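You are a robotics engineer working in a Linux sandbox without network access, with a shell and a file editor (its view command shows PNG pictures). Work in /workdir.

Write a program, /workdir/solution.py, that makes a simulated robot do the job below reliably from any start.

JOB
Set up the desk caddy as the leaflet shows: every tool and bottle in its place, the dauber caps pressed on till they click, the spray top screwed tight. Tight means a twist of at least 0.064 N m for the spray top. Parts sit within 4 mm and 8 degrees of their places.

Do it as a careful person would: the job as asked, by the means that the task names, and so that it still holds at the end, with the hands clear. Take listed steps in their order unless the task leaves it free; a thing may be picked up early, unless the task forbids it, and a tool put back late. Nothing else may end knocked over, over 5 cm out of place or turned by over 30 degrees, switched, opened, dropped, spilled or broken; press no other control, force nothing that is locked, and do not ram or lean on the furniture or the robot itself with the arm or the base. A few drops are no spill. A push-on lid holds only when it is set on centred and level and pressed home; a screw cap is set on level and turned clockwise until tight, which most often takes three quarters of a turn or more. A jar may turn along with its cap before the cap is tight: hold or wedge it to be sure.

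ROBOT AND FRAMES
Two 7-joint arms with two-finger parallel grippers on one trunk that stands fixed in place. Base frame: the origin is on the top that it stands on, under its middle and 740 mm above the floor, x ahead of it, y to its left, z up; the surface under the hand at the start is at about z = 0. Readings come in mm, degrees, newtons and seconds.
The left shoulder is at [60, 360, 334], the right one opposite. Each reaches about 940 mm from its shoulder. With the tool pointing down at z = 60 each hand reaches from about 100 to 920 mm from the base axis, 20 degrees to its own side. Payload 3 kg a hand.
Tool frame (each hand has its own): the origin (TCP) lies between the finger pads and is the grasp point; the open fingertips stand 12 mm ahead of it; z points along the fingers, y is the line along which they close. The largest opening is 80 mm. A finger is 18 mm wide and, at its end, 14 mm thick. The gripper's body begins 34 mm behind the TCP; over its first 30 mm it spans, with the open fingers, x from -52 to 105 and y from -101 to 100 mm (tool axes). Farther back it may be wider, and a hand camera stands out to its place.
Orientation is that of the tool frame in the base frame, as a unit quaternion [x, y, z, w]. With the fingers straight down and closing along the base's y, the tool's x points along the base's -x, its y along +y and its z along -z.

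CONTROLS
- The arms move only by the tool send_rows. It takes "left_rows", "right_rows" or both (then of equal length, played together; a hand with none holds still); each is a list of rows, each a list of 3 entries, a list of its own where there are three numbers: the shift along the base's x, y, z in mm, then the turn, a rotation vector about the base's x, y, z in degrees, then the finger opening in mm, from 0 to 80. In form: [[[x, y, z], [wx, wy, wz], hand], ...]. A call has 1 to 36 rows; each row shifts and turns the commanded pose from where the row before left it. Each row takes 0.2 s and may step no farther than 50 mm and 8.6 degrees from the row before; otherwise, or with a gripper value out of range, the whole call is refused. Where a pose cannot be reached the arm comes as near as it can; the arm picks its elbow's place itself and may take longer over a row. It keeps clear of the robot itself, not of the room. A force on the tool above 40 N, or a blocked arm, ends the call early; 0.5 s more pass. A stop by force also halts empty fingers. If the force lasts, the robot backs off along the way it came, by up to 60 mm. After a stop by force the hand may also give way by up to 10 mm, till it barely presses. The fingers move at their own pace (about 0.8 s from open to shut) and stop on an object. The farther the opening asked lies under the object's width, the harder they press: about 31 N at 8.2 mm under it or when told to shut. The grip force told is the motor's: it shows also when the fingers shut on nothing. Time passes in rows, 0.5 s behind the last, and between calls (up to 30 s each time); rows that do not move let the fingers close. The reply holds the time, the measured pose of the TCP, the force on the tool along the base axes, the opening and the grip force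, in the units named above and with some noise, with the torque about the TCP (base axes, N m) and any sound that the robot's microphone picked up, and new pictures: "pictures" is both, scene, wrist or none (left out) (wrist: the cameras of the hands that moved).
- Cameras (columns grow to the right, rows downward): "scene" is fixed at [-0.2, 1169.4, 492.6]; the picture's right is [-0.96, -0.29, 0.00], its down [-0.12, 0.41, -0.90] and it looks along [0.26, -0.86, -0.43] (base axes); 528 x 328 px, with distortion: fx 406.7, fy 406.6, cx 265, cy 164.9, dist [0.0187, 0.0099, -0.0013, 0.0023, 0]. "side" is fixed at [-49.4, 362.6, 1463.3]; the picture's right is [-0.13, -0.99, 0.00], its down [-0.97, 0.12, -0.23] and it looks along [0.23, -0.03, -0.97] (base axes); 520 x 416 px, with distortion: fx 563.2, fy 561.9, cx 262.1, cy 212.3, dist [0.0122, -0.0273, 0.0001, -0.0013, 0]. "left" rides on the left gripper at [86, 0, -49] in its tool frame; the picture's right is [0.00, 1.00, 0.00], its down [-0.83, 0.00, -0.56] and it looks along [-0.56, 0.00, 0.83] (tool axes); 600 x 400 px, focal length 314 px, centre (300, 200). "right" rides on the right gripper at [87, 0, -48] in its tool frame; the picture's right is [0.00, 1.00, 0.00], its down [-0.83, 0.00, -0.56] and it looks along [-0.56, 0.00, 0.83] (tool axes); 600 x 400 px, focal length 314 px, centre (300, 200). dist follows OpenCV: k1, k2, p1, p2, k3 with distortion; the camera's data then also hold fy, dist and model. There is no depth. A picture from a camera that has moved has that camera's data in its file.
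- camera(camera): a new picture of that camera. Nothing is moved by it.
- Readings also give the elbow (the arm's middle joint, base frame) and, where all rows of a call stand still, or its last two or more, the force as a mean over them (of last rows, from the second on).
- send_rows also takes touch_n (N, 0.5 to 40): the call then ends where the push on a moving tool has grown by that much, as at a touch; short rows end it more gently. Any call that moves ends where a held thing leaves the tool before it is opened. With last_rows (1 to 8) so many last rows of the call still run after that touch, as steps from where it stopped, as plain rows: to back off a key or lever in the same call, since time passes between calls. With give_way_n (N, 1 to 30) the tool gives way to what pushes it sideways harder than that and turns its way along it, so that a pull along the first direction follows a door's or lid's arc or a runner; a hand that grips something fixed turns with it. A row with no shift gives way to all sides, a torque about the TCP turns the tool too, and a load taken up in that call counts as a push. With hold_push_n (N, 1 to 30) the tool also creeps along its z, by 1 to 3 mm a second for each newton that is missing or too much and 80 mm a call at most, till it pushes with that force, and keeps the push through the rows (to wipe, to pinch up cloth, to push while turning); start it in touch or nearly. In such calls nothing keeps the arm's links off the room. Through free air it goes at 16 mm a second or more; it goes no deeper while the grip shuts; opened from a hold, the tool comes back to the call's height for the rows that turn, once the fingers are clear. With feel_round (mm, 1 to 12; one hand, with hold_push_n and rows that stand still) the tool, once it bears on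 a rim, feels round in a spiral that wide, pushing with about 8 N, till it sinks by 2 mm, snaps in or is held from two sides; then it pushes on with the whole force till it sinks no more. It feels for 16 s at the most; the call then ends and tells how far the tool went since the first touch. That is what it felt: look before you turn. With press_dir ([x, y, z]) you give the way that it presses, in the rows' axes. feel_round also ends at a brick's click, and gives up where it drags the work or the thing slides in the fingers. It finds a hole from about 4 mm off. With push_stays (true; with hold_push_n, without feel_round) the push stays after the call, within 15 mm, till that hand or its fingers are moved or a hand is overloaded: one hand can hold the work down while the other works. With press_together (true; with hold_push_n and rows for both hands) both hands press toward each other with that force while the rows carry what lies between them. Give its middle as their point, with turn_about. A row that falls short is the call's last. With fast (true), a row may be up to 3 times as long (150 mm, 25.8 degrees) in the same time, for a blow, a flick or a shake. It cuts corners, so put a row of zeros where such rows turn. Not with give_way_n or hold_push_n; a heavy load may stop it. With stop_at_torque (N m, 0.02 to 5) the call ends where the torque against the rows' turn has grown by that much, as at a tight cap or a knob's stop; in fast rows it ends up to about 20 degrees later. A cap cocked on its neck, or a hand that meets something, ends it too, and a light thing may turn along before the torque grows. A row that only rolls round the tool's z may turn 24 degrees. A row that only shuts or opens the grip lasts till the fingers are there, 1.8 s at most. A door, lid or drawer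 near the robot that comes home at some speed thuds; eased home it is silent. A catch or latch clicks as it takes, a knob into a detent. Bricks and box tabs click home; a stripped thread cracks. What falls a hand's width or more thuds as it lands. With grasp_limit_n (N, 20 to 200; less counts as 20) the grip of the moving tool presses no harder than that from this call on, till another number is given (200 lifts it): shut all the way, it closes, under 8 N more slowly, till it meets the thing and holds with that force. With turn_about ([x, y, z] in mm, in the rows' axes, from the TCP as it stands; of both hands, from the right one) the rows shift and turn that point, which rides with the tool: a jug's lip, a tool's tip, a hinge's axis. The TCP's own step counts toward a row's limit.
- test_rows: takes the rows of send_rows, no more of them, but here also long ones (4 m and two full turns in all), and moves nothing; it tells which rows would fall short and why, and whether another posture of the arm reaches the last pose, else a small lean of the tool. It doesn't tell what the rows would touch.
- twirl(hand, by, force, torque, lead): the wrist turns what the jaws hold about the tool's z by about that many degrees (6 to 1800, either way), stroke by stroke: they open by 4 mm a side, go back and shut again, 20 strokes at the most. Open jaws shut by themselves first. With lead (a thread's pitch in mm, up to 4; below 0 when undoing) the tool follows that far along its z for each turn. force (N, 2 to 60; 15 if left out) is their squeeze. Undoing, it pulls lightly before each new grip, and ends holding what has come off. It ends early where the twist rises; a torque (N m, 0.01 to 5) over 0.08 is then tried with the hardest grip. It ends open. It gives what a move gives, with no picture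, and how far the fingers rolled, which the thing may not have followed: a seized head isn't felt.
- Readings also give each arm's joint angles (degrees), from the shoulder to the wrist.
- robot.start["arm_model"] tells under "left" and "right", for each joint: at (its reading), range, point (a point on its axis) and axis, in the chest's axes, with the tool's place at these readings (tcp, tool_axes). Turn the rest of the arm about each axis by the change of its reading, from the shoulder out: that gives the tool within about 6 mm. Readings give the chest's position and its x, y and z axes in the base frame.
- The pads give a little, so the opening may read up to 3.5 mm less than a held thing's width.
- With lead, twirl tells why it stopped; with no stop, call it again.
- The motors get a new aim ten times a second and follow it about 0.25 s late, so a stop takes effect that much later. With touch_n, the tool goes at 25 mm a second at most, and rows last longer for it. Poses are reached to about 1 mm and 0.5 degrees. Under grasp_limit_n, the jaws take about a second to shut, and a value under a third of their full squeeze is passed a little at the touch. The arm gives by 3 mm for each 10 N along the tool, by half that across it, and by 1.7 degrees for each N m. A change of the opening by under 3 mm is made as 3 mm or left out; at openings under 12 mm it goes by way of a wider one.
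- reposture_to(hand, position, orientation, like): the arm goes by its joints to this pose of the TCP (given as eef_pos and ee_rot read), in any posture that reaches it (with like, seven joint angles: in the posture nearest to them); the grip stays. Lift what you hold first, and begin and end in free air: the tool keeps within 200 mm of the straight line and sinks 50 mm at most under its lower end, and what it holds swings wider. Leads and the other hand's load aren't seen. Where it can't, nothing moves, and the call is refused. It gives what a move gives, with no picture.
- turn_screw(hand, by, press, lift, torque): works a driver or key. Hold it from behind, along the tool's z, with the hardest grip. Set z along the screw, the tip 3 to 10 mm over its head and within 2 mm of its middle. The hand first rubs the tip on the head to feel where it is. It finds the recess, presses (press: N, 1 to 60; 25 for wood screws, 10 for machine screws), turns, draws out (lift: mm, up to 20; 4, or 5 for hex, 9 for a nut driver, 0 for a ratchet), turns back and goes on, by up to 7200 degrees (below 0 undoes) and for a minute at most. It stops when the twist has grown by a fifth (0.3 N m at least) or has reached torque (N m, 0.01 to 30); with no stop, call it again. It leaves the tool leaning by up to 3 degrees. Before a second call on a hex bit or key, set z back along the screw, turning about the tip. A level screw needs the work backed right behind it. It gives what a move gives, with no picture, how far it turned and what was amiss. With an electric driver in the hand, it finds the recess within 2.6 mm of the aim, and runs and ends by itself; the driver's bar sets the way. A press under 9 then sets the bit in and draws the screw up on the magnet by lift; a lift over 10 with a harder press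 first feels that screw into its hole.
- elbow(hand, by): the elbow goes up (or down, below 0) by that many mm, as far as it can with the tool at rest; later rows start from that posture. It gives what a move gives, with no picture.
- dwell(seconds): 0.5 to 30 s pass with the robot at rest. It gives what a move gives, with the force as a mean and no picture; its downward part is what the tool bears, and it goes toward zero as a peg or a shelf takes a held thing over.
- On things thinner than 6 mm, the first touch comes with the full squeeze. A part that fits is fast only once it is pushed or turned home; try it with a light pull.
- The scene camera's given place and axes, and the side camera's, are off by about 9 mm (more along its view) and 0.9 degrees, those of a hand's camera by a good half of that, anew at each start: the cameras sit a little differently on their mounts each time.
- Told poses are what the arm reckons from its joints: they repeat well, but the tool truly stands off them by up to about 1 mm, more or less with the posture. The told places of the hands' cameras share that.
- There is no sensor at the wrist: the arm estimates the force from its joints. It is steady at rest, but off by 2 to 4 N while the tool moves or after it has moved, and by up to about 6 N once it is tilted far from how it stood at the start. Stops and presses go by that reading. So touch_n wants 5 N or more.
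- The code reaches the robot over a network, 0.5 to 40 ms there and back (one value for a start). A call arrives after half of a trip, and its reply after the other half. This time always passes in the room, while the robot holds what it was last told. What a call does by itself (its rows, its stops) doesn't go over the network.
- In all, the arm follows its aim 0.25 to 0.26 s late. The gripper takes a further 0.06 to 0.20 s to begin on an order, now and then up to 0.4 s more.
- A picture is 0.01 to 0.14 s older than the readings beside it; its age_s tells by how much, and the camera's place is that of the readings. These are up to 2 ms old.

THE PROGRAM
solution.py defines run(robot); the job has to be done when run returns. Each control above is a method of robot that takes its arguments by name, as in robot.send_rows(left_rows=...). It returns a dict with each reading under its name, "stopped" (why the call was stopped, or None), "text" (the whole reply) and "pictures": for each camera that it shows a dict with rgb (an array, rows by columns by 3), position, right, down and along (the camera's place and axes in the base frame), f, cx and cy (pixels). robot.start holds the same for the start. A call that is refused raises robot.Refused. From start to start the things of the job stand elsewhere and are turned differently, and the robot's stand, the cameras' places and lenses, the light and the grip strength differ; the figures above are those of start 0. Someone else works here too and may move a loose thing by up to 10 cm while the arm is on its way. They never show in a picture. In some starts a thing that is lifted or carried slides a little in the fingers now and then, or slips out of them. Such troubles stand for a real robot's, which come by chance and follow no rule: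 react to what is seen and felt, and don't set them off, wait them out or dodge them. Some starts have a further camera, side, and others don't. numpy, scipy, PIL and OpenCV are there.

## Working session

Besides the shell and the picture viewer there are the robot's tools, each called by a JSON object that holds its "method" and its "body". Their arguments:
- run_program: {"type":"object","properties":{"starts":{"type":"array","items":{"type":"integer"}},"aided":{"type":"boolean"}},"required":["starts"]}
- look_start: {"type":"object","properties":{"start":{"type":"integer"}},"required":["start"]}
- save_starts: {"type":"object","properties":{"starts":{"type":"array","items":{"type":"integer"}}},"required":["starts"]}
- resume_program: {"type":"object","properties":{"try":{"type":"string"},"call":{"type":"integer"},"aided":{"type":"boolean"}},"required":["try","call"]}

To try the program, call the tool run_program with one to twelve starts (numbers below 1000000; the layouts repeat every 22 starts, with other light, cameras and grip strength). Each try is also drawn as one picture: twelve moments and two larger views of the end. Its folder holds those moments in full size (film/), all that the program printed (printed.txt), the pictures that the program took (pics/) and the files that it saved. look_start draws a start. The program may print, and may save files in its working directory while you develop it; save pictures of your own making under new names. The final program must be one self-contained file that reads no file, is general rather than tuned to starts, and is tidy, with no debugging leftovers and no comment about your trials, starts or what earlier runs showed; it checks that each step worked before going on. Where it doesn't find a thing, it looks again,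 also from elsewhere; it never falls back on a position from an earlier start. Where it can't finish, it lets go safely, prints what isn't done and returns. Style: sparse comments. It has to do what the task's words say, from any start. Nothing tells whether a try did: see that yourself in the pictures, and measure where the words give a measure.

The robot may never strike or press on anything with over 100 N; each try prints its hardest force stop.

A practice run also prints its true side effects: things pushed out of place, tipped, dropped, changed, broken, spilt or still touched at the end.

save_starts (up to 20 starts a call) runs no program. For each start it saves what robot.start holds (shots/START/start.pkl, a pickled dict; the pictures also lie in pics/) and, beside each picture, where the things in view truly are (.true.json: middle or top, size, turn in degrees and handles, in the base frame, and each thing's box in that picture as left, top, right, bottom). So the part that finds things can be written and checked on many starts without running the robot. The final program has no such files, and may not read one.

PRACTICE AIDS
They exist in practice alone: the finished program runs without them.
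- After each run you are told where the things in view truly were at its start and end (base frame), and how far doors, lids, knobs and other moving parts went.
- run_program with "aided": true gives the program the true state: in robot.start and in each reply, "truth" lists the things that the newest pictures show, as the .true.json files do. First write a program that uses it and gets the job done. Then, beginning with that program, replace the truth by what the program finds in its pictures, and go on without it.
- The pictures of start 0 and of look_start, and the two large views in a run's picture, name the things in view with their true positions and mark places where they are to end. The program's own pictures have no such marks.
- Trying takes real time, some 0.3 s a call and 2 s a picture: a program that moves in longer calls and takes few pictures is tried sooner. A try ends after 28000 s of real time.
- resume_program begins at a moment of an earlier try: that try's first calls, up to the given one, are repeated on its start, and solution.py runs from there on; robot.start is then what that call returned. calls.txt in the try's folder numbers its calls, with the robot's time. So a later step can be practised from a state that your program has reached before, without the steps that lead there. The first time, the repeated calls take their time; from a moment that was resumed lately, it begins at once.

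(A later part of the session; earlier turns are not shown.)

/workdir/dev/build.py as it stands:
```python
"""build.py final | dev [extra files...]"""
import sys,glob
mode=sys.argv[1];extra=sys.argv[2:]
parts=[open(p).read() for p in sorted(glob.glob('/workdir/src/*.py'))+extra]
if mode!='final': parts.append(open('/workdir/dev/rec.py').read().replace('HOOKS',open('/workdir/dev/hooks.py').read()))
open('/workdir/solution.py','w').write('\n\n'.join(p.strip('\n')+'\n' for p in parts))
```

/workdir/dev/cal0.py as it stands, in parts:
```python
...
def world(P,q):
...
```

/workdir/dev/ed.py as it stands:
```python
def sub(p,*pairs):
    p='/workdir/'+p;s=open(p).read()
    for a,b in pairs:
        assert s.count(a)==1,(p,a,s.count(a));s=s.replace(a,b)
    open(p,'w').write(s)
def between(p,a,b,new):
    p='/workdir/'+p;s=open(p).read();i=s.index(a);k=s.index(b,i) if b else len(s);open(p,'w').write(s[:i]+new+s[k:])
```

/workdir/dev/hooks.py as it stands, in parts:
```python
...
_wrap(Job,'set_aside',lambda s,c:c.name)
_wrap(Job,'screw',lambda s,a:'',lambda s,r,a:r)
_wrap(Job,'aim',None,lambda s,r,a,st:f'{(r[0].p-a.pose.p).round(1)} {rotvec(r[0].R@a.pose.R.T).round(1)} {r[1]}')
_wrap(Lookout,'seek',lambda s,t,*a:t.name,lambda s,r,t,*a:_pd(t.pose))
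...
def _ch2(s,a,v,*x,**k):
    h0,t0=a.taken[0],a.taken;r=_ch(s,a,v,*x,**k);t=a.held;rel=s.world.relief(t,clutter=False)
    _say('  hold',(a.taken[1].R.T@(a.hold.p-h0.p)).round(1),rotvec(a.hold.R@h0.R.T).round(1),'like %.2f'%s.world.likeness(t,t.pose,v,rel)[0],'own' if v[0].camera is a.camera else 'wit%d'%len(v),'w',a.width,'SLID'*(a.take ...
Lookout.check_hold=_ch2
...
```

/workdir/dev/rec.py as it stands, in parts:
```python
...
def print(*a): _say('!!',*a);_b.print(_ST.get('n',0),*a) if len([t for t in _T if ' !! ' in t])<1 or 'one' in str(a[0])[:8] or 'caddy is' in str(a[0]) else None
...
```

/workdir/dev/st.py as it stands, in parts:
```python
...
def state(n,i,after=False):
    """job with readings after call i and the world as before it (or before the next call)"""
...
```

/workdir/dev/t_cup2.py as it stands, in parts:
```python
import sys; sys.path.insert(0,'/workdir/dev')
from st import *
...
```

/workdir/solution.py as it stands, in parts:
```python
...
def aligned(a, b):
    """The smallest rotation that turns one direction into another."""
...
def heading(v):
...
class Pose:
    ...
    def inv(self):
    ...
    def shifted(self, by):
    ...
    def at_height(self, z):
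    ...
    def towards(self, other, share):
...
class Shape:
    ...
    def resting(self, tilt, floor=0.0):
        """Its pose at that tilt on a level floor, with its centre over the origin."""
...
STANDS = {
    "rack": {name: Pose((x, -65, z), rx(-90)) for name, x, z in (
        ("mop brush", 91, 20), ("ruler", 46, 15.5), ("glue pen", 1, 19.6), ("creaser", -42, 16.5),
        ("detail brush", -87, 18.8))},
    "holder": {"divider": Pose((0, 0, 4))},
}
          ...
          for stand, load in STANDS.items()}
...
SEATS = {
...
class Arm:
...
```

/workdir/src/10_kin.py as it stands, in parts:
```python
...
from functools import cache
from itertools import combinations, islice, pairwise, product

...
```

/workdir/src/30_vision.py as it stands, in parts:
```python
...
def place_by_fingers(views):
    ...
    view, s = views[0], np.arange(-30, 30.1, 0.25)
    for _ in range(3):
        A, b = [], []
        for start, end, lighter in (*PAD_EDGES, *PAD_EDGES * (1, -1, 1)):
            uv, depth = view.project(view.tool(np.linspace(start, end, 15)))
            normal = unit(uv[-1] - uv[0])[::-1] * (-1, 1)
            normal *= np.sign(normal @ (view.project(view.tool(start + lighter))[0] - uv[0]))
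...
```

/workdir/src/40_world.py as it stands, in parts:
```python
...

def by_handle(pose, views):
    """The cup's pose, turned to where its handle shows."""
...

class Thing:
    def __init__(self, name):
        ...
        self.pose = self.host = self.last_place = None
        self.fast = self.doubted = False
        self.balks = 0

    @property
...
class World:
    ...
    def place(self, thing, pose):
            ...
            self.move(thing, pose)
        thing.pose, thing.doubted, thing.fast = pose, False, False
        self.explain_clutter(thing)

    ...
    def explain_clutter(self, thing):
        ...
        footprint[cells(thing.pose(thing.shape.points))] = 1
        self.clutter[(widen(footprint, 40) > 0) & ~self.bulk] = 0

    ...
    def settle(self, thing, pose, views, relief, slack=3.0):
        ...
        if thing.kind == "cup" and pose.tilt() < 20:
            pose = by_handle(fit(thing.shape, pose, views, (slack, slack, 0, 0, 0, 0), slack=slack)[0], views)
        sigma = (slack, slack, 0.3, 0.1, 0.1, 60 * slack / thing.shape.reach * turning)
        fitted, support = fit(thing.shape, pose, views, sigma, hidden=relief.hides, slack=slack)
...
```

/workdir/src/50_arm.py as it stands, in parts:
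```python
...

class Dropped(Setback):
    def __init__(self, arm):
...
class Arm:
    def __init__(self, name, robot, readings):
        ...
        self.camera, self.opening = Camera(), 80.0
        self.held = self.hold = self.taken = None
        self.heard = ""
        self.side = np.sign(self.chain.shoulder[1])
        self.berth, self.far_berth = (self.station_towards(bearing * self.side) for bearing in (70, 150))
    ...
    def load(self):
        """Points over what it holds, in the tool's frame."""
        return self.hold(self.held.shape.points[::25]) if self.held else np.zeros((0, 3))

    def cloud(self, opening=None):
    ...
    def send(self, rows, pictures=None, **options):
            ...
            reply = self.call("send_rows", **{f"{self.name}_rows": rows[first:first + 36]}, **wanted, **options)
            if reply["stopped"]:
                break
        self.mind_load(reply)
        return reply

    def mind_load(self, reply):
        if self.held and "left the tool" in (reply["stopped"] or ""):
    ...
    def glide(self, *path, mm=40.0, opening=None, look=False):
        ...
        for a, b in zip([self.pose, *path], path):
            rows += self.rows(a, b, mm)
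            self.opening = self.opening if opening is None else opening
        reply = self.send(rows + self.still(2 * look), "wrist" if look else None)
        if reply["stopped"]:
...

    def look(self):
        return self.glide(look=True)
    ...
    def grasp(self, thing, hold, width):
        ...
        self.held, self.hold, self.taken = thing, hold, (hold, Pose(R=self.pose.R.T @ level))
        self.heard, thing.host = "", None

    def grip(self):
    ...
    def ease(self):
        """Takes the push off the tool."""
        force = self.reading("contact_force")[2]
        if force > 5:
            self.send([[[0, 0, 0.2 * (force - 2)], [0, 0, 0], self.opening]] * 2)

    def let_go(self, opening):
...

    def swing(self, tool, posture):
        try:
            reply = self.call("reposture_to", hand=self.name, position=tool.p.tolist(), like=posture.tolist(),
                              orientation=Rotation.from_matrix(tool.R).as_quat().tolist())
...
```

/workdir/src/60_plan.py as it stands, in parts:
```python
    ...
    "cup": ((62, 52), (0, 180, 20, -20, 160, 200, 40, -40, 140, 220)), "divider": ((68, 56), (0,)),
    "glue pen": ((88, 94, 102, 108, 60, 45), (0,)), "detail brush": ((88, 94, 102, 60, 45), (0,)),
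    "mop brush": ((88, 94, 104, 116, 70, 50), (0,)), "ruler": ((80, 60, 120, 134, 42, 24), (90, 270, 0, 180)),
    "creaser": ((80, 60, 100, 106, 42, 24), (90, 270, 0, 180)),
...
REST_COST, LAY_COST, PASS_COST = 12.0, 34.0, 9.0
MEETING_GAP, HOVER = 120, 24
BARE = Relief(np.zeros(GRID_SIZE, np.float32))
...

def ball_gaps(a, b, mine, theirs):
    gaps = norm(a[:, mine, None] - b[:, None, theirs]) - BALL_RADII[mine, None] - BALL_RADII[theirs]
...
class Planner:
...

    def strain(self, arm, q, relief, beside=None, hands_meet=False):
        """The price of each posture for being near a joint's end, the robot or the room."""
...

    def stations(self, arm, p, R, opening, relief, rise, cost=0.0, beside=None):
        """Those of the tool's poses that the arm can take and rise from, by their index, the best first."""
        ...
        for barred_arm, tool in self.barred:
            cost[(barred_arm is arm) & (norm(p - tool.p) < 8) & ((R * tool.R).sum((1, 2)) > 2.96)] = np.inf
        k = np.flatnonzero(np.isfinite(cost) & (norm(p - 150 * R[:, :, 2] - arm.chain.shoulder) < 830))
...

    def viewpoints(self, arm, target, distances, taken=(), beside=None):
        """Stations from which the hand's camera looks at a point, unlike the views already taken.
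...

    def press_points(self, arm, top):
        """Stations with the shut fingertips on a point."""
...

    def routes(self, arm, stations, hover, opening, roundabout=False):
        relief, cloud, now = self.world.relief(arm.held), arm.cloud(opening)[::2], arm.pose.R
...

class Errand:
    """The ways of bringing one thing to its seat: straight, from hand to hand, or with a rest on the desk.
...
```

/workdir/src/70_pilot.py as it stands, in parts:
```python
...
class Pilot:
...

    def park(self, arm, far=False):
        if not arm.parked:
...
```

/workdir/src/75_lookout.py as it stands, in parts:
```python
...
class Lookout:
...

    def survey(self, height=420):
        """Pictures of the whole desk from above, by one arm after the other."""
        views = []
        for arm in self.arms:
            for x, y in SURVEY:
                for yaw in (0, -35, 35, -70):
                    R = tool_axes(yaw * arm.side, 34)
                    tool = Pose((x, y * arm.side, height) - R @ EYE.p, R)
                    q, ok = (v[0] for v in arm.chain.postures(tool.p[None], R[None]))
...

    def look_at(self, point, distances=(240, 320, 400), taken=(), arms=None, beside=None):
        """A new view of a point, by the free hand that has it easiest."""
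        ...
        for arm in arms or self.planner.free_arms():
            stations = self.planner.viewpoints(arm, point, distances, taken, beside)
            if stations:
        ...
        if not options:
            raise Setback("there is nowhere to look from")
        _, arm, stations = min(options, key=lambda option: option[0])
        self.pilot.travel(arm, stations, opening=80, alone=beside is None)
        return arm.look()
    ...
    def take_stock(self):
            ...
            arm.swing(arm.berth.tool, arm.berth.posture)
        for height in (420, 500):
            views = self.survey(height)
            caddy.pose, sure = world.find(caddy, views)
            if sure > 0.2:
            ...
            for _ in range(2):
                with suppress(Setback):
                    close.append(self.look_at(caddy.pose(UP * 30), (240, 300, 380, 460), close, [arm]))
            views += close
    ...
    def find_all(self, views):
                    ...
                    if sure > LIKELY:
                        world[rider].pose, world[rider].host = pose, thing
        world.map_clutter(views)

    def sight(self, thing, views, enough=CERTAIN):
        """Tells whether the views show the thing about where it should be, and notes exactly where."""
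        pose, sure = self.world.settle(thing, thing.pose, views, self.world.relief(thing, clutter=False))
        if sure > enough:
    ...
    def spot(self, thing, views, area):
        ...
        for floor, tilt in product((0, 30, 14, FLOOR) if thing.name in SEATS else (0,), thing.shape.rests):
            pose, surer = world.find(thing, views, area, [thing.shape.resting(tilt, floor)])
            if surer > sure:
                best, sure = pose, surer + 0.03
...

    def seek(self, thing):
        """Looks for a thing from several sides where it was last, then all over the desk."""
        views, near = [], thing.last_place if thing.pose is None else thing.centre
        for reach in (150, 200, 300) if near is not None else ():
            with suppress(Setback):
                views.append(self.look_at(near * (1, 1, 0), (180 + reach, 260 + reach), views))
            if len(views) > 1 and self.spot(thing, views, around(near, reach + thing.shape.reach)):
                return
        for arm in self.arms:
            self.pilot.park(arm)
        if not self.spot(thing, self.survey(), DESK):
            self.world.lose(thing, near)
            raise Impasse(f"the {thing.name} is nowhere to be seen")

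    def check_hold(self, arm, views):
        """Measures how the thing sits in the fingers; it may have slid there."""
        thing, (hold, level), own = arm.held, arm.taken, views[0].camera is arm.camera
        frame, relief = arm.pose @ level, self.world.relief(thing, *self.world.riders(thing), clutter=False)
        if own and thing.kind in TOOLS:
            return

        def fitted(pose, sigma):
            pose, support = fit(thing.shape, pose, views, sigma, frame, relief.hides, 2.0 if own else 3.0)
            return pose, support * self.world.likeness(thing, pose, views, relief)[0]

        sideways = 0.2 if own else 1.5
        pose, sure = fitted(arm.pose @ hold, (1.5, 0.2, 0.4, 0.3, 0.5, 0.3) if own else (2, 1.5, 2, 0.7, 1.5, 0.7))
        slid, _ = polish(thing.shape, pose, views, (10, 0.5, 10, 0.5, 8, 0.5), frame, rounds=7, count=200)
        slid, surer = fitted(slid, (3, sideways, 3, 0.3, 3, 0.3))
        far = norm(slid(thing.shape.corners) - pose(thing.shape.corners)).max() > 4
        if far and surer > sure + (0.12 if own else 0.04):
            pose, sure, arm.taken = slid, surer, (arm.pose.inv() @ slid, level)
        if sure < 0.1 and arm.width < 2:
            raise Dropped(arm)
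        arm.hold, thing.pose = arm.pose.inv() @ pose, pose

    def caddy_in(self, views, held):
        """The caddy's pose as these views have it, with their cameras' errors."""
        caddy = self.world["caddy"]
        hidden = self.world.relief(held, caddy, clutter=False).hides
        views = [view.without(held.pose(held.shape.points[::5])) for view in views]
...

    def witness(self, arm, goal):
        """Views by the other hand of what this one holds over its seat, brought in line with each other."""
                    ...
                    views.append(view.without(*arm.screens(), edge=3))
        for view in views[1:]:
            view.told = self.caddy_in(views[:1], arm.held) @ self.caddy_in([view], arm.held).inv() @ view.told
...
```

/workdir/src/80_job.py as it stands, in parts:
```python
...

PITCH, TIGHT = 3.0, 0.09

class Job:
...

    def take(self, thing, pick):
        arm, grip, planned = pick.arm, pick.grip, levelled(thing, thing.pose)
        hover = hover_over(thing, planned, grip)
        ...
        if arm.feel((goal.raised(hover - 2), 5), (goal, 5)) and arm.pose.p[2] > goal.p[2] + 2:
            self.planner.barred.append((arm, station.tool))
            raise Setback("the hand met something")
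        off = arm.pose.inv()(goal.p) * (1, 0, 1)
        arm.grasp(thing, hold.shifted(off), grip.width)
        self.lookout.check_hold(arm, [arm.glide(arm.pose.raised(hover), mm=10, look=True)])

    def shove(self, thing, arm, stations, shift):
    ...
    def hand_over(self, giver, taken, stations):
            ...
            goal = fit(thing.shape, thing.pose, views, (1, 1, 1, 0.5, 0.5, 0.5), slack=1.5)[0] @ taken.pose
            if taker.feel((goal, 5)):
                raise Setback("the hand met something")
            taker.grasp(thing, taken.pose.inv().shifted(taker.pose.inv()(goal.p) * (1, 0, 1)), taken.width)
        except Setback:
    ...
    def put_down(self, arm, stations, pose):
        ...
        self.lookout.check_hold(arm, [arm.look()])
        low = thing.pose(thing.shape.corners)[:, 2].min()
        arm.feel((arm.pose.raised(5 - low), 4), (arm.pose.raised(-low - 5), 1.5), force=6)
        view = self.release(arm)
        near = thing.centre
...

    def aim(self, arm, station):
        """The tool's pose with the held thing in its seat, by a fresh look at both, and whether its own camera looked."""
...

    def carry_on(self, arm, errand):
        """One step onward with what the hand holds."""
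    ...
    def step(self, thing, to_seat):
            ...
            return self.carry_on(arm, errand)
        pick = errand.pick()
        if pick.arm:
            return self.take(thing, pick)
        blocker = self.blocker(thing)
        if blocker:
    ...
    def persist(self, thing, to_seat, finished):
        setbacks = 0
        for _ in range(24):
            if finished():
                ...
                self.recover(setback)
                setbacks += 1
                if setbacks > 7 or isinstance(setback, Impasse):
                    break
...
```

```bash
cd /workdir && export OMP_NUM_THREADS=1 && cat > /tmp/e1.py <<'EOF'
import sys; sys.path.insert(0,'/workdir/dev')
from ed import *
sub('src/10_kin.py',("from itertools import combinations, islice,","from itertools import combinations, groupby, islice,"))
between('src/40_world.py','def by_handle','class Thing','''def by_handle(pose, views, relief):
    """The cup's pose, turned to where its handle shows."""
    views = [view.without(pose(SHAPES["cup"].parts[0].corners.reshape(-1, 3)), edge=1) for view in views]
    yaws, points = np.arange(0, 360, 3.0), pose(HANDLE.skin[0])
    shown = max(np.mean((view.codes(view.project(points)[0]) != BLIND) & ~relief.hides(points, view.pose.p))
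                for view in views)
    score = match(HANDLE, np.tile(pose.p, (len(yaws), 1)), pose.R @ rz(yaws), views)
    best = score.argmax() if score.max() > max(score[0] + 0.1, 0.2 if shown > 0.4 else 0.45) else 0
    return pose @ flat_pose(0, 0, 0, yaws[best])


''')
sub('src/40_world.py',("slack=slack)[0], views)\n","slack=slack)[0], views, relief)\n"),
 ("        self.balks = 0\n",""),
 ("widen(footprint, 40)","widen(footprint, 60)"))
sub('src/50_arm.py',
 ('''class Dropped(Setback):''','''class Bump(Setback):
    """The hand or its load met something at this place."""

    def __init__(self, arm):
        super().__init__(f"the {arm.name} hand met something")
        self.place = arm.pose.p


class Dropped(Setback):'''),
 ('''        self.held = self.hold = self.taken = None
        self.heard = ""
''','''        self.held = self.hold = self.taken = self.slid = None
        self.heard, self.trail, self.balks = "", [], 0
'''),
 ('''        """Points over what it holds, in the tool's frame."""
        return self.hold(self.held.shape.points[::25]) if self.held else np.zeros((0, 3))
''','''        """Points over what it holds, and over where that may have slid to, in the tool's frame."""
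        holds = (self.hold, self.slid or self.hold) if self.held else ()
        return np.vstack([np.zeros((0, 3)), *(hold(self.held.shape.points[::25]) for hold in holds)])
'''),
 ('''            rows += self.rows(a, b, mm)
            self.opening''','''            rows += self.rows(a, b, mm)
            self.trail.append((a, None))
            self.opening'''),
 ('''        if reply["stopped"]:
            raise Setback(reply["stopped"].split(";")[0])
        if path and norm(self.pose.p - path[-1].p) > 8:
            raise Setback(f"the {self.name} hand fell short")
        return''','''        if reply["stopped"]:
            raise Bump(self)
        if path and norm(self.pose.p - path[-1].p) > 8:
            self.send(self.rows(path[-1], self.pose.raised(5), mm))
            raise Bump(self)
        return'''),
 ('''    def look(self):''','''    def retrace(self):
        """Goes back along its trail."""
        for by_rows, stops in groupby(self.trail[::-1], lambda stop: stop[1] is None):
            if by_rows:
                self.glide(*(tool for tool, _ in stops))
            elif not all(self.swing(*stop) for stop in stops):
                return

    def look(self):'''),
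 ('''        self.heard, thing.host = "", None
''','''        self.heard, self.slid, self.balks, thing.host = "", None, 0, None
'''),
 ('''        force = self.reading("contact_force")[2]
        if force > 5:
            self.send([[[0, 0, 0.2 * (force - 2)], [0, 0, 0], self.opening]] * 2)
''','''        for _ in range(3):
            force = self.reading("contact_force")[2]
            if force > 5:
                self.send([[[0, 0, 0.22 * (force - 2)], [0, 0, 0], self.opening]] * 2)
'''),
 ('''    def swing(self, tool, posture):
        try:''','''    def swing(self, tool, posture):
        start = self.pose, self.posture
        try:'''),
 ('''        self.mind_load(reply)
        if reply["stopped"]:
            raise Setback(reply["stopped"].split(";")[0])
        return True''','''        self.trail.append(start)
        self.mind_load(reply)
        if reply["stopped"]:
            raise Bump(self)
        return True'''))
sub('src/60_plan.py',
 ('''"glue pen": ((88, 94, 102, 108, 60, 45), (0,)), "detail brush": ((88, 94, 102, 60, 45), (0,)),
    "mop brush": ((88, 94, 104, 116, 70, 50), (0,)),''','''"glue pen": ((88, 94, 102, 108, 60, 45, 37), (0,)), "detail brush": ((88, 94, 102, 60, 45, 37), (0,)),
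    "mop brush": ((88, 94, 104, 116, 70, 50, 37), (0,)),'''),
 ("MEETING_GAP, HOVER = 120, 24","MEETING_GAP, HOVER, FAR_COST = 120, 24, 2.0"),
 ("(norm(p - tool.p) < 8) & ((R * tool.R).sum((1, 2)) > 2.96)","(norm(p - tool.p) < 20) & ((R * tool.R).sum((1, 2)) > 2.86)"))
between('src/60_plan.py','    def strain(','    def stations(','''    def crowding(self, arm, balls, beside, hands_meet=False):
        """The price of being near the other arm in this posture."""
        theirs, every = self.other(arm).chain.balls(beside[None]), BALL_LINKS >= 0
        gap = np.minimum(ball_gaps(balls, theirs, (BALL_LINKS >= 3) & ~IN_HAND, every),
                         ball_gaps(balls, theirs, IN_HAND, ~IN_HAND if hands_meet else every))
        return np.where(gap > 18, np.maximum(0, 65 - gap) / 8 + 4 * (gap < 42), np.inf)

    def strain(self, arm, q, relief, beside=None, hands_meet=False):
        """The price of each posture for being near a joint's end, the room or the other arm, parked if not beside it."""
        other, balls = self.other(arm), arm.chain.balls(q)
        gap = ball_gaps(balls, balls, BALL_LINKS >= 5, BALL_LINKS <= 2)
        for size, margin in ((BALL_RADII < 50, 54), (BALL_RADII >= 50, 66)):
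            k = size & (BALL_LINKS >= 4) & ~IN_HAND
            gap = np.minimum(gap, (balls[:, k, 2] - 0.9 * BALL_RADII[k] - relief.height(balls[:, k], margin)).min(1))
        slack = arm.chain.slack(q)
        cost = self.crowding(arm, balls, other.berth.posture if beside is None else beside, hands_meet)
        k = np.flatnonzero((cost > FAR_COST) & (beside is None))
        cost[k] = np.minimum(cost[k], FAR_COST + self.crowding(arm, balls[k], other.far_berth.posture))
        cost += np.maximum(0, 20 - slack) / 6 + np.maximum(0, 40 - gap) / 12 + abs(q[:, 2]) / 150
        return np.where((slack > 2) & (gap > 5), cost, np.inf)

''')
between('src/60_plan.py','    def viewpoints(','    def press_points(','''    def viewpoints(self, arm, target, distances, taken=(), alone=True):
        """Stations from which the hand's camera looks at a point, unlike the views already taken.

        distances: the best and the farthest. If the arm isn't alone, it looks past the other from the side."""
        other, u = self.other(arm), DICE.uniform(-1, 1, (500, 5))
        R = tool_axes(180 * u[:, 0], 28 + 60 * u[:, 1])
        aside = u[:, 2:4] ** 3 * (0.25, 0.4)
        ray = np.einsum("nij,nj->ni", R @ EYE.R, unit(np.c_[aside, np.ones(len(u))]))
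        far = np.interp(u[:, 4] ** 2, (0, 1), distances)
        eye, slant = target - far[:, None] * ray, np.degrees(np.arccos(-ray[:, 2]))
        cost = abs(slant - (0 if alone else 50)) / 25 + (far - distances[0]) / 60 + 4 * norm(aside)
        for view in taken:
            cost += 6 * np.exp(-(norm(ray - unit(target - view.pose.p)) / 0.55) ** 2)
        relief = self.world.relief(other.held)
        cost += 6 * relief.hides(np.tile(target + 15 * UP, (len(u), 1)), eye)
        if not alone:
            offsets = other.chain.balls(other.posture[None])[0] - target
            along = np.clip(-ray @ offsets.T, 0, far[:, None])
            gap = (norm(offsets + along[..., None] * ray[:, None]) - BALL_RADII).min(1)
            cost += np.where(gap > 0, np.maximum(0, 40 - gap) / 10, np.inf)
        relief, beside = Relief(relief.widened[0] + 25), None if alone else other.posture
        return list(self.stations(arm, eye - R @ EYE.p, R, 80, relief, 10, cost, beside).values())

''')
between('src/60_plan.py','    def routes(','class Errand','''    def routes(self, arm, stations, hover, opening, roundabout, swinging):
        relief, cloud, now = self.world.relief(arm.held), arm.cloud(opening)[::2], arm.pose.R
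        near = sorted(stations, key=lambda s: s.cost + norm(rotvec(s.tool.R @ now.T)) / 120)[:5 if swinging else 30]
        routes = self.low_routes(arm, near, hover, cloud, relief)
        for station in stations[:3 * swinging]:
            if station.cost + 5 < min((route.cost for route in routes), default=np.inf) or roundabout:
                route = None if roundabout else self.high_route(arm, station, hover, cloud, relief, False)
                routes += filter(None, [route or self.high_route(arm, station, hover, cloud, relief, True)])
        return sorted(routes, key=lambda route: route.cost)


''')
between('src/70_pilot.py','    def park(',None,'''    def change_berth(self, arm, berth):
        if not arm.swing(berth.tool, berth.posture) and not arm.at(berth):
            arc = [arm.station_towards(bearing * arm.side).tool for bearing in range(70, 151, 20)]
            arc = arc[1:] if berth is arm.far_berth else arc[-2::-1]
            if arm.can_glide(*arc):
                arm.glide(*arc)

    def park(self, arm, far=False):
        if not arm.parked:
            self.travel(arm, [arm.berth], alone=False)
        berth = arm.far_berth if far else arm.berth
        if abs(arm.posture - berth.posture).max() > 15:
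            self.change_berth(arm, berth)

    def make_way(self, arm, stations):
        """Parks the other arm, and this one first if that is needed for it."""
        other, balls = self.planner.other(arm), arm.chain.balls(np.array([station.posture for station in stations[:2]]))
        near, far = (self.planner.crowding(arm, balls, berth.posture) for berth in (other.berth, other.far_berth))
        for order in ([], [arm]):
            with suppress(NoWay):
                for first in order:
                    self.park(first)
                return self.park(other, far=(near > far + FAR_COST).any())

    def travel(self, arm, stations, hover=0.0, opening=None, alone=True):
        """Takes the hand to hover over the best of these stations that it finds a way to, and gives that station."""
        if alone and stations:
            self.make_way(arm, stations)
        if arm.at(arm.far_berth):
            self.change_berth(arm, arm.berth)
        swinging = True
        for attempt in range(7):
            routes = self.planner.routes(arm, stations, hover, opening, attempt > 0, swinging)[:6]
            route = next((route for route in routes
                          if arm.can_glide(*route.rise, *([] if route.swings else [route.station.tool]))), None)
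            if route:
                arm.glide(*route.rise, opening=opening)
                if not route.swings:
                    return route.station
                if all(arm.swing(*stop) for stop in route.swings) and arm.can_glide(*route.sink, route.station.tool):
                    arm.glide(*route.sink, opening=opening)
                    return route.station
            failed = [route.station] if route else stations[:3 * swinging]
            self.planner.barred += [(arm, station.tool) for station in failed]
            stations = [s for s in stations if not any(alike(s.tool.p, s.tool.R, bad.tool) for bad in failed)] or stations
            swinging = not swinging
        raise NoWay(f"the {arm.name} hand finds no way there")
''')
sub('src/60_plan.py',("(norm(p - tool.p) < 20) & ((R * tool.R).sum((1, 2)) > 2.86)","alike(p, R, tool)"),
 ("def ball_gaps(",'''def alike(p, R, tool):
    return (norm(p - tool.p) < 20) & ((R * tool.R).sum((-1, -2)) > 2.86)


def ball_gaps('''))
sub('src/50_arm.py',("class Bump(",'''class NoWay(Setback):
    """A move that wasn't begun."""


class Bump('''))
EOF
python /tmp/e1.py
```

```text
(no output)
```

```bash
cd /workdir && export OMP_NUM_THREADS=1 && cat > /tmp/e2.py <<'EOF'
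import sys; sys.path.insert(0,'/workdir/dev')
from ed import *
sub('src/40_world.py',
 ("        self.fast = self.doubted = False\n","        self.fast = self.doubted = False\n        self.twists = []\n"),
 ("        thing.pose, thing.doubted, thing.fast = pose, False, False\n","        thing.pose, thing.doubted, thing.fast, thing.twists = pose, False, False, []\n"))
P='src/75_lookout.py'
sub(P,
 ('''    def survey(self, height=420):
        """Pictures of the whole desk from above, by one arm after the other."""
        views = []
        for arm in self.arms:
            for x, y in SURVEY:
''','''    def survey(self, scatter=0):
        """Pictures of the whole desk from above, by one arm after the other."""
        views = []
        for arm in self.arms:
            for x, y in SURVEY + DICE.uniform(-scatter, scatter, (len(SURVEY), 2)):
'''),
 ("y * arm.side, height)","y * arm.side, 420)"),
 ('''        for height in (420, 500):
            views = self.survey(height)
''','''        for scatter in (0, 50):
            views = self.survey(scatter)
'''),
 ("distances=(240, 320, 400), taken=(), arms=None, beside=None):","distances, taken=(), arms=None, alone=True):"),
 ("distances, taken, beside)","distances, taken, alone)"),
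 ('''raise Setback("there is nowhere to look from")''','''raise NoWay("there is nowhere to look from")'''),
 ("alone=beside is None)","alone=alone)"),
 ('''                with suppress(Setback):
                    close.append(self.look_at(caddy.pose(UP * 30), (240, 300, 380, 460), close, [arm]))''',
  '''                with suppress(NoWay):
                    close.append(self.look_at(caddy.pose(UP * 30), (240, 460), close, [arm]))'''),
 ('''                        world[rider].pose, world[rider].host = pose, thing
        world.map_clutter(views)
''','''                        world[rider].pose, world[rider].host = pose, thing
        world.map_clutter(views)
        for thing in world.things.values():
            if thing.pose is not None and thing.name != "leaflet":
                world.explain_clutter(thing)
'''),
 ("            pose, surer = world.find(thing, views, area, [thing.shape.resting(tilt, floor)])\n",
  "            shape = LOADED.get(thing.name) if thing.pose is None else None\n            pose, surer = world.find(thing, views, area, [thing.shape.resting(tilt, floor)], shape)\n"),
 ('''            with suppress(Setback):
                views.append(self.look_at(world["caddy"].pose(UP * 40), (280, 340, 400), views))''',
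  '''            with suppress(NoWay):
                views.append(self.look_at(world["caddy"].pose(UP * 40), (280, 420), views))'''))
between(P,'    def seek(','    def caddy_in(','''    def seek(self, thing):
        """Looks for a thing from several sides where it was last or should be, then all over the desk."""
        world = self.world
        for name, load in STANDS.items():
            if thing.name in load and thing.pose is None and thing.last_place is None:
                if world[name].pose is None:
                    self.seek(world[name])
                thing.pose, thing.host = world[name].pose @ load[thing.name], world[name]
        views, near = [], thing.last_place if thing.pose is None else thing.centre
        for reach in (150, 200, 300) if near is not None else ():
            with suppress(NoWay):
                views.append(self.look_at(near * (1, 1, 0), (120 + reach, 300 + reach), views))
            if len(views) > 1 and self.spot(thing, views, around(near, reach + thing.shape.reach)):
                for other in world.things.values():
                    if other.doubted:
                        self.sight(other, views)
                return
        for arm in self.arms:
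            self.pilot.park(arm)
        if not self.spot(thing, self.survey(50), DESK):
            world.lose(thing, near)
            raise Impasse(f"the {thing.name} is nowhere to be seen")

    def check_hold(self, arm, views):
        """Measures how the thing sits in the fingers. The hand's own camera can only suspect that it has slid."""
        thing, (hold, level), own = arm.held, arm.taken, views[0].camera is arm.camera
        frame, relief = arm.pose @ level, self.world.relief(thing, *self.world.riders(thing), clutter=False)
        if own and thing.kind in TOOLS:
            return

        def fitted(pose, sigma):
            pose, support = fit(thing.shape, pose, views, sigma, frame, relief.hides, 2.0 if own else 3.0)
            return pose, support * self.world.likeness(thing, pose, views, relief)[0]

        pose, sure = fitted(arm.pose @ hold, (0.4, 0.2, 0.6, 0.3, 0.4, 0.3) if own else (2, 1.5, 2, 0.7, 1.5, 0.7))
        slid, _ = polish(thing.shape, pose, views, (10, 0.5, 10, 0.5, 8, 0.5), frame, rounds=7, count=200)
        slid, surer = fitted(slid, (3, 0.2 if own else 1.5, 3, 0.3, 3, 0.3))
        far = norm(slid(thing.shape.corners) - pose(thing.shape.corners)).max() > 4
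        arm.slid = arm.pose.inv() @ slid if far and surer > sure + (0.12 if own else 0.04) else None
        if arm.slid and (not own or arm.balks > 1):
            pose, sure, arm.taken, arm.slid = slid, surer, (arm.slid, level), None
        if sure < 0.1 and arm.width < 2:
            raise Dropped(arm)
        arm.hold, thing.pose = arm.pose.inv() @ pose, pose

''')
between(P,'    def witness(','        for view in views[1:]:','''    def witness(self, arm):
        """Views by the other hand of what this one holds over its seat, brought in line with each other."""
        views, other = [], self.planner.other(arm)
        other.trail.clear()
        for _ in range(3):
            with suppress(NoWay):
                if len(views) < 2:
                    view = self.look_at(arm.held.pose.p, (220, 520), views, [other], alone=False)
                    views.append(view.without(*arm.screens(), edge=3))
        other.retrace()
''')
P='src/80_job.py'
sub(P,("PITCH, TIGHT = 3.0, 0.09","""PITCH, TIGHT, NOTCH = 3.0, 0.085, 15
PECKS = [(0, 0), (2, 0), (-2, 0), (0, 2), (0, -2), (4, 0), (-4, 0), (0, 4), (0, -4)]"""),
 ('''    def take(self, thing, pick):
        arm, grip''','''    def reach(self, thing, pick):
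        """Grips a thing after a close look at it; gives the height from which the hand came down."""
        arm, grip'''),
 ('''            self.planner.barred.append((arm, station.tool))
            raise Setback("the hand met something")
''','''            self.planner.barred.append((arm, station.tool))
            raise Bump(arm)
'''),
 ('''        self.lookout.check_hold(arm, [arm.glide(arm.pose.raised(hover), mm=10, look=True)])
''','''        return hover

    def take(self, thing, pick):
        arm, hover = pick.arm, self.reach(thing, pick)
        self.lookout.check_hold(arm, [arm.glide(arm.pose.raised(hover), mm=10, look=True)])
'''),
 ('''            if taker.feel((goal, 5)):
                raise Setback("the hand met something")
''','''            if taker.feel((goal, 5)):
                raise Bump(taker)
'''),
 ('''        low = thing.pose(thing.shape.corners)[:, 2].min()
        arm.feel((arm.pose.raised(5 - low), 4), (arm.pose.raised(-low - 5), 1.5), force=6)
''','''        lows = [(arm.pose @ hold)(thing.shape.corners)[:, 2].min() for hold in (arm.hold, arm.slid or arm.hold)]
        arm.feel((arm.pose.raised(5 - min(lows)), 4), (arm.pose.raised(-max(lows) - 5), 1.5), force=6)
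'''))
between(P,'    def aim(','    def carry_on(','''    def aim(self, arm):
        """The tool's pose with the held thing in its seat, by a fresh look at both, and whether its own camera looked."""
        thing, seat = arm.held, None
        plain = thing.kind not in (*TOOLS, "divider") and not arm.balks
        plain = plain and arm.sees(self.world.seat(thing)(UP * SEATS[thing.name].depth))
        for own in (True, False, True) if plain else (False, True):
            views = [arm.look()] if own else self.lookout.witness(arm)
            if views:
                self.lookout.check_hold(arm, views)
                seat = None if plain and arm.slid else self.lookout.sight_seat(thing, views)
            if seat:
                break
            plain = False
        else:
            host = self.world[SEATS[thing.name].host]
            host.doubted = self.world["caddy"].doubted = True
            raise Setback(f"the {host.name} doesn't look as it should")
        if thing.shape.order:
            R = min(seat.R @ spins_of(thing), key=lambda R: norm(rotvec(R @ thing.pose.R.T)))
        else:
            R = aligned(thing.pose.R[:, 2], UP) @ thing.pose.R
        return Pose(seat.p, R) @ arm.hold.inv(), own

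    def lower(self, arm, goal, depth):
        """Lowers the load gently past the rim and on till it stands; gives how far above its seat it ends."""
        legs = [(goal.raised(depth + up), mm) for up, mm in ((9, 4), (4, 2), (-4, 1))]
        if not arm.feel(*(leg for leg in legs if leg[0].p[2] < arm.pose.p[2] - 1), force=6):
            arm.feel(*[(goal.raised(4), 5)] * (depth > 14), (goal.raised(-5), 2))
        return arm.pose.p[2] - goal.p[2]

    def find_way_in(self, arm, goal):
        """Lowers the load into its seat, feeling for the way where it meets a rim; tells whether it got there."""
        depth, on_bottle = SEATS[arm.held.name].depth, arm.held.kind in ("cap", "spray top")
        slack, above = 4 if on_bottle else 3, self.lower(arm, goal, depth)
        for x, y in PECKS if on_bottle else ():
            if slack < above < depth + 5:
                aside = goal.shifted(rz(heading(goal.R[:, 1]) - 90) @ (x, y, 0))
                arm.glide(arm.pose.at_height(goal.p[2] + depth + 5), aside.raised(depth + 5), mm=6)
                above = self.lower(arm, aside, depth)
        if not on_bottle and slack < above < depth + 5:
            arm.push(arm.still(10), 10, feel_round=4)
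            arm.feel((arm.pose.at_height(goal.p[2] - 5), 3))
        return abs(arm.pose.p[2] - goal.p[2]) < slack

    def insert(self, arm, stations):
        thing, depth = arm.held, SEATS[arm.held.name].depth
        station = self.pilot.travel(arm, stations, depth + HOVER)
        for _ in range(3):
            goal, own = self.aim(arm)
            if norm(goal.p - station.tool.p) > 10 or norm(rotvec(goal.R @ station.tool.R.T)) > 6:
                raise Setback("it has shifted in the fingers")
            above = goal.raised(depth + 12)
            if not own or (norm((above.p - arm.pose.p)[:2]) < 3 and norm(rotvec(goal.R @ arm.pose.R.T)) < 1.5):
                break
            arm.glide(above, mm=10)
        if not self.find_way_in(arm, goal):
            arm.ease()
            arm.glide(arm.pose.at_height(max(arm.pose.p[2] + 10, goal.p[2] + depth + HOVER)), mm=10)
            raise Setback("it won't go in")
        if thing.kind == "spray top":
            return self.screw(arm)
        view = self.release(arm)
        thing.pose, thing.host, thing.fast = self.world.seat(thing), self.world[SEATS[thing.name].host], "snap" in arm.heard
        seen = thing.kind in TOOLS or self.lookout.sight(thing, [view], LIKELY)
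        thing.doubted = thing.kind == "cup" or arm.balks > 0 or not seen

    def press(self, cap):
        """Pushes a cap home with the shut fingertips."""
        top = cap.pose(UP * cap.shape.height)
        options = [(stations[0].cost + 3 * arm.parked, arm, stations) for arm in self.arms
                   if (stations := self.planner.press_points(arm, top))]
        if not options:
            raise Impasse("no hand gets at it")
        _, arm, stations = min(options, key=lambda option: option[0])
        station = self.pilot.travel(arm, stations, 10, 0)
        arm.set_fingers(0)
        arm.heard = ""
        arm.feel((station.tool.raised(-9), 2))
        for _ in range(2):
            if "snap" not in arm.heard:
                arm.push(arm.still(12), 30)
        cap.fast, proud = "snap" in arm.heard, arm.pose.p[2] > station.tool.p[2]
        arm.ease()
        arm.glide(station.tool.raised(10), mm=10)
        if not cap.fast:
            cap.doubted, cap.host = True, None if proud else cap.host
            raise Setback("it didn't click")

    def screw(self, arm):
        """Turns the top on its neck till it is tight, pushing on it so that the bottle stands fast."""
        top, start, width = arm.held, arm.pose, arm.width
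        axis, twists, before = Pose(top.pose.p), top.twists, len(top.twists)
        arm.held, top.host = None, self.world[SEATS[top.name].host]
        relief = self.world.relief(top, top.host)

        def rolled(angle, notches):
            sunk = np.diff(np.minimum(7, PITCH * NOTCH / 360 * np.array([before, notches])))
            return (axis @ Pose(R=rz(angle)) @ axis.inv() @ start).raised(-sunk[0])

        def free(sense):
            for angle in range(0, 120, NOTCH):
                tool = rolled(sense * (angle + NOTCH), 99)
                if np.isinf(self.planner.room(tool.p[None], tool.R[None], 30, relief)[0]) or not arm.can_glide(tool):
                    return angle
            return 120

        def rise(count):
            """How far the last twists lie over those of the first turn, when the thread was loose."""
            return np.mean(twists[-count:]) - np.mean(twists[:26]) if len(twists) > 40 else 0.0

        fore = free(-1)
        back = min(free(1), 120 - fore) if fore < 120 else 0
        stroke, push = fore, 18
        while True:
            arm.push(arm.still(5), push)
            for _ in range(stroke // NOTCH):
                arm.push([[[0, 0, 0], [0, 0, -NOTCH / 2], 0]] * 2, push, turn_about=((axis.p - arm.pose.p) * (1, 1, 0)).tolist())
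                twists.append(float(arm.reading("wrist_torque")[2]))
            top.fast = bool(max(rise(8) - 0.06, rise(16), rise(40) + 0.015) > TIGHT)
            if len(twists) > 55 and rise(8) < 0.11:
                push = min(push + 4, 30)
            arm.ease()
            arm.set_fingers(width + 8)
            if top.fast or len(twists) > before + 140 or fore + back == 0:
                break
            stroke, again = fore + back, rolled(back, len(twists))
            arm.glide(arm.pose.towards(again, 0.1))
            arm.glide(again)
            arm.set_fingers(0)
            if abs(arm.width - width) > 3:
                top.doubted = True
                raise Setback("it isn't on its neck")
        top.pose = self.world.seat(top).raised(-6)
        view = arm.glide(arm.pose.raised(40), mm=15, look=True)
        top.doubted = not self.lookout.sight(top, [view], LIKELY)
        if not top.fast:
            raise Impasse("it doesn't feel tight")

''')
sub(P,
 ('''        pick = errand.pick()
        if pick.arm:
            return self.take(thing, pick)
''','''        pick = errand.pick(relays=not thing.seated)
        if pick.arm and thing.seated:
            self.reach(thing, pick)
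            return self.screw(pick.arm)
        if pick.arm:
            return self.take(thing, pick)
        if thing.seated:
            raise Impasse("no hand gets at it")
'''),
 ("        for _ in range(24):","        for _ in range(40):"),
 ("                setbacks += 1\n","                setbacks += 0.5 if isinstance(setback, NoWay) else 1\n"),
 ('''        for arm in self.arms:
            if not arm.held and not arm.parked and arm.pose.p[2] < 120:
''','''        for thing in self.world.things.values() if isinstance(setback, Bump) else ():
            if thing.pose is not None and thing.host is None and thing.name != "leaflet" and not self.holder(thing):
                thing.doubted |= bool(norm(thing.centre - setback.place) < 80 + thing.shape.reach)
        for arm in self.arms:
            arm.balks += not isinstance(setback, NoWay)
            if not arm.held and not arm.parked and arm.pose.p[2] < 120:
'''))
sub('dev/hooks.py',("_wrap(Job,'screw',lambda s,a:'',lambda s,r,a:r)","_wrap(Job,'screw',lambda s,a:'',lambda s,r,a:(s.world['spray top'].fast,np.round([np.mean(s.world['spray top'].twists[k:k+8]) for k in range(0,len(s.world['spray top'].twists),8)],2)))"),
 ("lambda s,r,a,st:f'{(r[0].p-a.pose.p)","lambda s,r,a:f'{(r[0].p-a.pose.p)"),
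 ("'SLID'*(a.taken is not t0))","'SLID'*(a.taken is not t0),'suspect %s'%(a.taken[1].R.T@(a.slid.p-h0.p)).round(1) if a.slid else '')"))
EOF
python /tmp/e2.py && python dev/build.py dev && python -m pyflakes solution.py | head; cat dev/fake.py | head -60
```

```text
from v import *
from hl import MODEL
class FakeRobot:
    class Refused(Exception): pass
    start={'arm_model':MODEL,'chest position':[0,0,334.]}
def setq(arm,q):
    p,R=arm.chain.tool(q[None]);arm.readings.update({arm.name+'_eef_pos':p[0],arm.name+'_ee_rot':Rotation.from_matrix(R[0]).as_quat(),arm.name+'_joint angles':q,arm.name+'_width':80})
def layout(k):
    """world for layout k: from a survey if there is one, else from the truth of a saved start"""
    rd={};arms=[Arm(h,FakeRobot,rd) for h in HANDS]
    for a in arms: setq(a,a.berth.posture)
    W=World([a.chain.shoulder for a in arms]);W.clutter[:]=0
    run=[r for r in SURV if int(r[-2:])%22==k]
    if run:
        for n,a in pickle.load(open(run[0]+'/found2.pkl','rb')).items(): W[n].pose=Pose(*a)
        W.clutter=np.kron(pickle.load(open(run[0]+'/clutter.pkl','rb')),np.ones((5,5),np.float32));W.clutter[:180]=0
    else:
        import json
        T={}
        for s in (k,k+22):
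            for f in glob.glob(f'/workdir/shots/{s}/**/*.true.json',recursive=True):
                d=json.load(open(f));d=d['things'] if isinstance(d,dict) else d
                T.update(truth_poses({'truth':[{**t,'centre':t.get('centre',t.get('middle'))} for t in d if 'yaw' in t]}))
        for n,q in T.items(): W['first cap' if n=='cap' else n].pose=q
        n=[n for n in STANDS['rack'] if n in T][0];W['rack'].pose=(T[n]@STANDS['rack'][n].inv()).at_height(0)
        for n,o in STANDS['rack'].items(): W[n].pose=W['rack'].pose@o
        if 'divider' in T: W['holder'].pose=T['divider'].at_height(0)
        W['leaflet'].pose=Pose((548,T['caddy'].p[1]+10,0),rz(-90)@rx(-30))
    W.wall=W['leaflet'].pose(W['leaflet'].shape.corners)[:,0].max()
    return W,arms,Planner(W,arms)
def seat_of(W,n): return W.seat(W[n])
ORDER=tuple(SEATS)
def gd(g): 
    a=-g.pose.R[:,2];return 's%.0f b%.0f y%.0f'%(g.pose.p[2],np.degrees(np.arccos(a[2]))*(-1 if g.pose.R[2,0]<0 else 1),heading(g.pose.R[:,1])-90)
python3.13: No module named pyflakes
```

```bash
cd /workdir && export OMP_NUM_THREADS=1 && cat dev/t_plan.py | head -30; cat > /tmp/sm.py <<'EOF'
import sys,time; sys.path.insert(0,'/workdir/dev')
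from st import *
for n,i in (('031_start229',585),('031_start222',460),('031_start230',470),('031_start231',120)):
    j=state(n,i);a=[x for x in j.arms if x.held]
    if not a: print('none');continue
    a=a[0];o=j.planner.other(a);t=time.time()
    s=j.planner.viewpoints(o,a.held.pose.p,(220,520),(),False);print(n,a.name,a.held.name,a.pose.p.round(),len(s),[round(x.cost,1) for x in s[:5]],'%.1fs'%(time.time()-t))
    for sw in (True,False):
        t=time.time();r=j.planner.routes(o,s,0,80,False,sw);print('  ',sw,len(r),[(round(x.cost,1),len(x.swings)) for x in r[:4]],'%.1fs'%(time.time()-t))
    s=j.planner.viewpoints(o,j.world['caddy'].pose(UP*30),(240,460));print('  ',len(s),[round(x.cost,1) for x in s[:5]])
EOF
python /tmp/sm.py
```

```text
import sys; sys.path.insert(0,'/workdir/dev')
from fake import *
for k in ([int(a) for a in sys.argv[1].split(',')] if sys.argv[1]!='all' else range(22)):
    W,arms,P=layout(k);out=[];t0=time.time()
    for n in ORDER:
        th=W[n];seat=seat_of(W,n)
        if th.pose is not None:
            E=Errand(P,th,seat);c,arm,g,st=E.pick()
            if arm is None: out.append(f'{n}:NONE[{E.within_reach()},{len(E.takers(arms[0]))},{len(E.takers(arms[1]))}]')
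            elif c>9:
                d=E.seating_cost(arm,g);way='d' if abs(g.cost+.7+st[0].cost+d-c)<.01 else 'rest' if abs(g.cost+.7+st[0].cost+E.resting_cost(g)-c)<.01 else 'pass'
                out.append(f'{n[:5]}:{arm.name[0]} {way} {c:.0f}'+(f' ({gd(g)} p{st[0].cost:.0f} d{d:.0f})' if len(sys.argv)>2 else ''))
        th.pose=seat
    print(k,W['caddy'].pose.p[:2].round(),'%.0fs'%(time.time()-t0),' | '.join(out),flush=True)
031_start229 right creaser [282. 283. 154.] 55 [np.float64(1.3), np.float64(1.6), np.float64(2.7), np.float64(2.7), np.float64(2.8)] 0.3s
   True 2 [(np.float64(6.0), 0), (np.float64(6.8), 0)] 0.2s
   False 7 [(np.float64(5.6), 0), (np.float64(6.0), 0), (np.float64(6.6), 0), (np.float64(6.8), 0)] 0.5s
   304 [np.float64(0.4), np.float64(0.6), np.float64(0.6), np.float64(0.7), np.float64(0.7)]
031_start222 right glue pen [334. 218. 198.] 91 [np.float64(2.5), np.float64(2.9), np.float64(3.5), np.float64(3.7), np.float64(3.7)] 0.4s
   True 1 [(np.float64(7.5), 1)] 0.2s
   False 6 [(np.float64(13.4), 0), (np.float64(14.1), 0), (np.float64(14.5), 0), (np.float64(15.1), 0)] 0.4s
   359 [np.float64(0.4), np.float64(0.5), np.float64(0.6), np.float64(0.6), np.float64(0.7)]
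031_start230 left glue pen [283. 364. 198.] 36 [np.float64(2.8), np.float64(3.6), np.float64(3.9), np.float64(4.5), np.float64(4.7)] 0.2s
   True 7 [(np.float64(8.8), 2), (np.float64(10.6), 3), (np.float64(10.9), 0), (np.float64(11.2), 0)] 1.2s
   False 51 [(np.float64(10.9), 0), (np.float64(11.2), 0), (np.float64(11.9), 0), (np.float64(12.1), 0)] 0.5s
   200 [np.float64(0.4), np.float64(0.7), np.float64(0.8), np.float64(0.8), np.float64(1.0)]
031_start231 left first cap [351.  10. 123.] 0 [] 0.1s
   True 0 [] 0.0s
   False 0 [] 0.0s
   370 [np.float64(0.2), np.float64(0.5), np.float64(0.5), np.float64(0.5), np.float64(0.5)]
```

```bash
cd /workdir && export OMP_NUM_THREADS=1 && python dev/build.py dev && (python dev/t_plan.py all > /tmp/plan.txt 2>&1 &) ; echo ok
```

```text
ok
```

{"method": "run_program", "body": {"starts": [232,233,234,235,236,237,238,239,240,241,242,243], "aided": true}}

```text
start 232: the simulator could not run this start; take another

start 233: the simulator could not run this start; take another

start 234: the simulator could not run this start; take another

start 235: the simulator could not run this start; take another

start 236: the simulator could not run this start; take another

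start 237: the simulator could not run this start; take another

start 238: the simulator could not run this start; take another

start 239: the simulator could not run this start; take another

start 240: the simulator could not run this start; take another

start 241: the simulator could not run this start; take another

start 242: the simulator could not run this start; take another

start 243: the simulator could not run this start; take another
```

```bash
cd /workdir; ls runs | tail -3; cat /tmp/plan.txt; time python -c "
import solution; print('imports fine')"; wc solution.py
```

```text
031_start229
031_start230
031_start231
imports fine
  2492  14937 126950 solution.py
real	0m1.689s
user	0m1.849s
sys	0m0.155s
```

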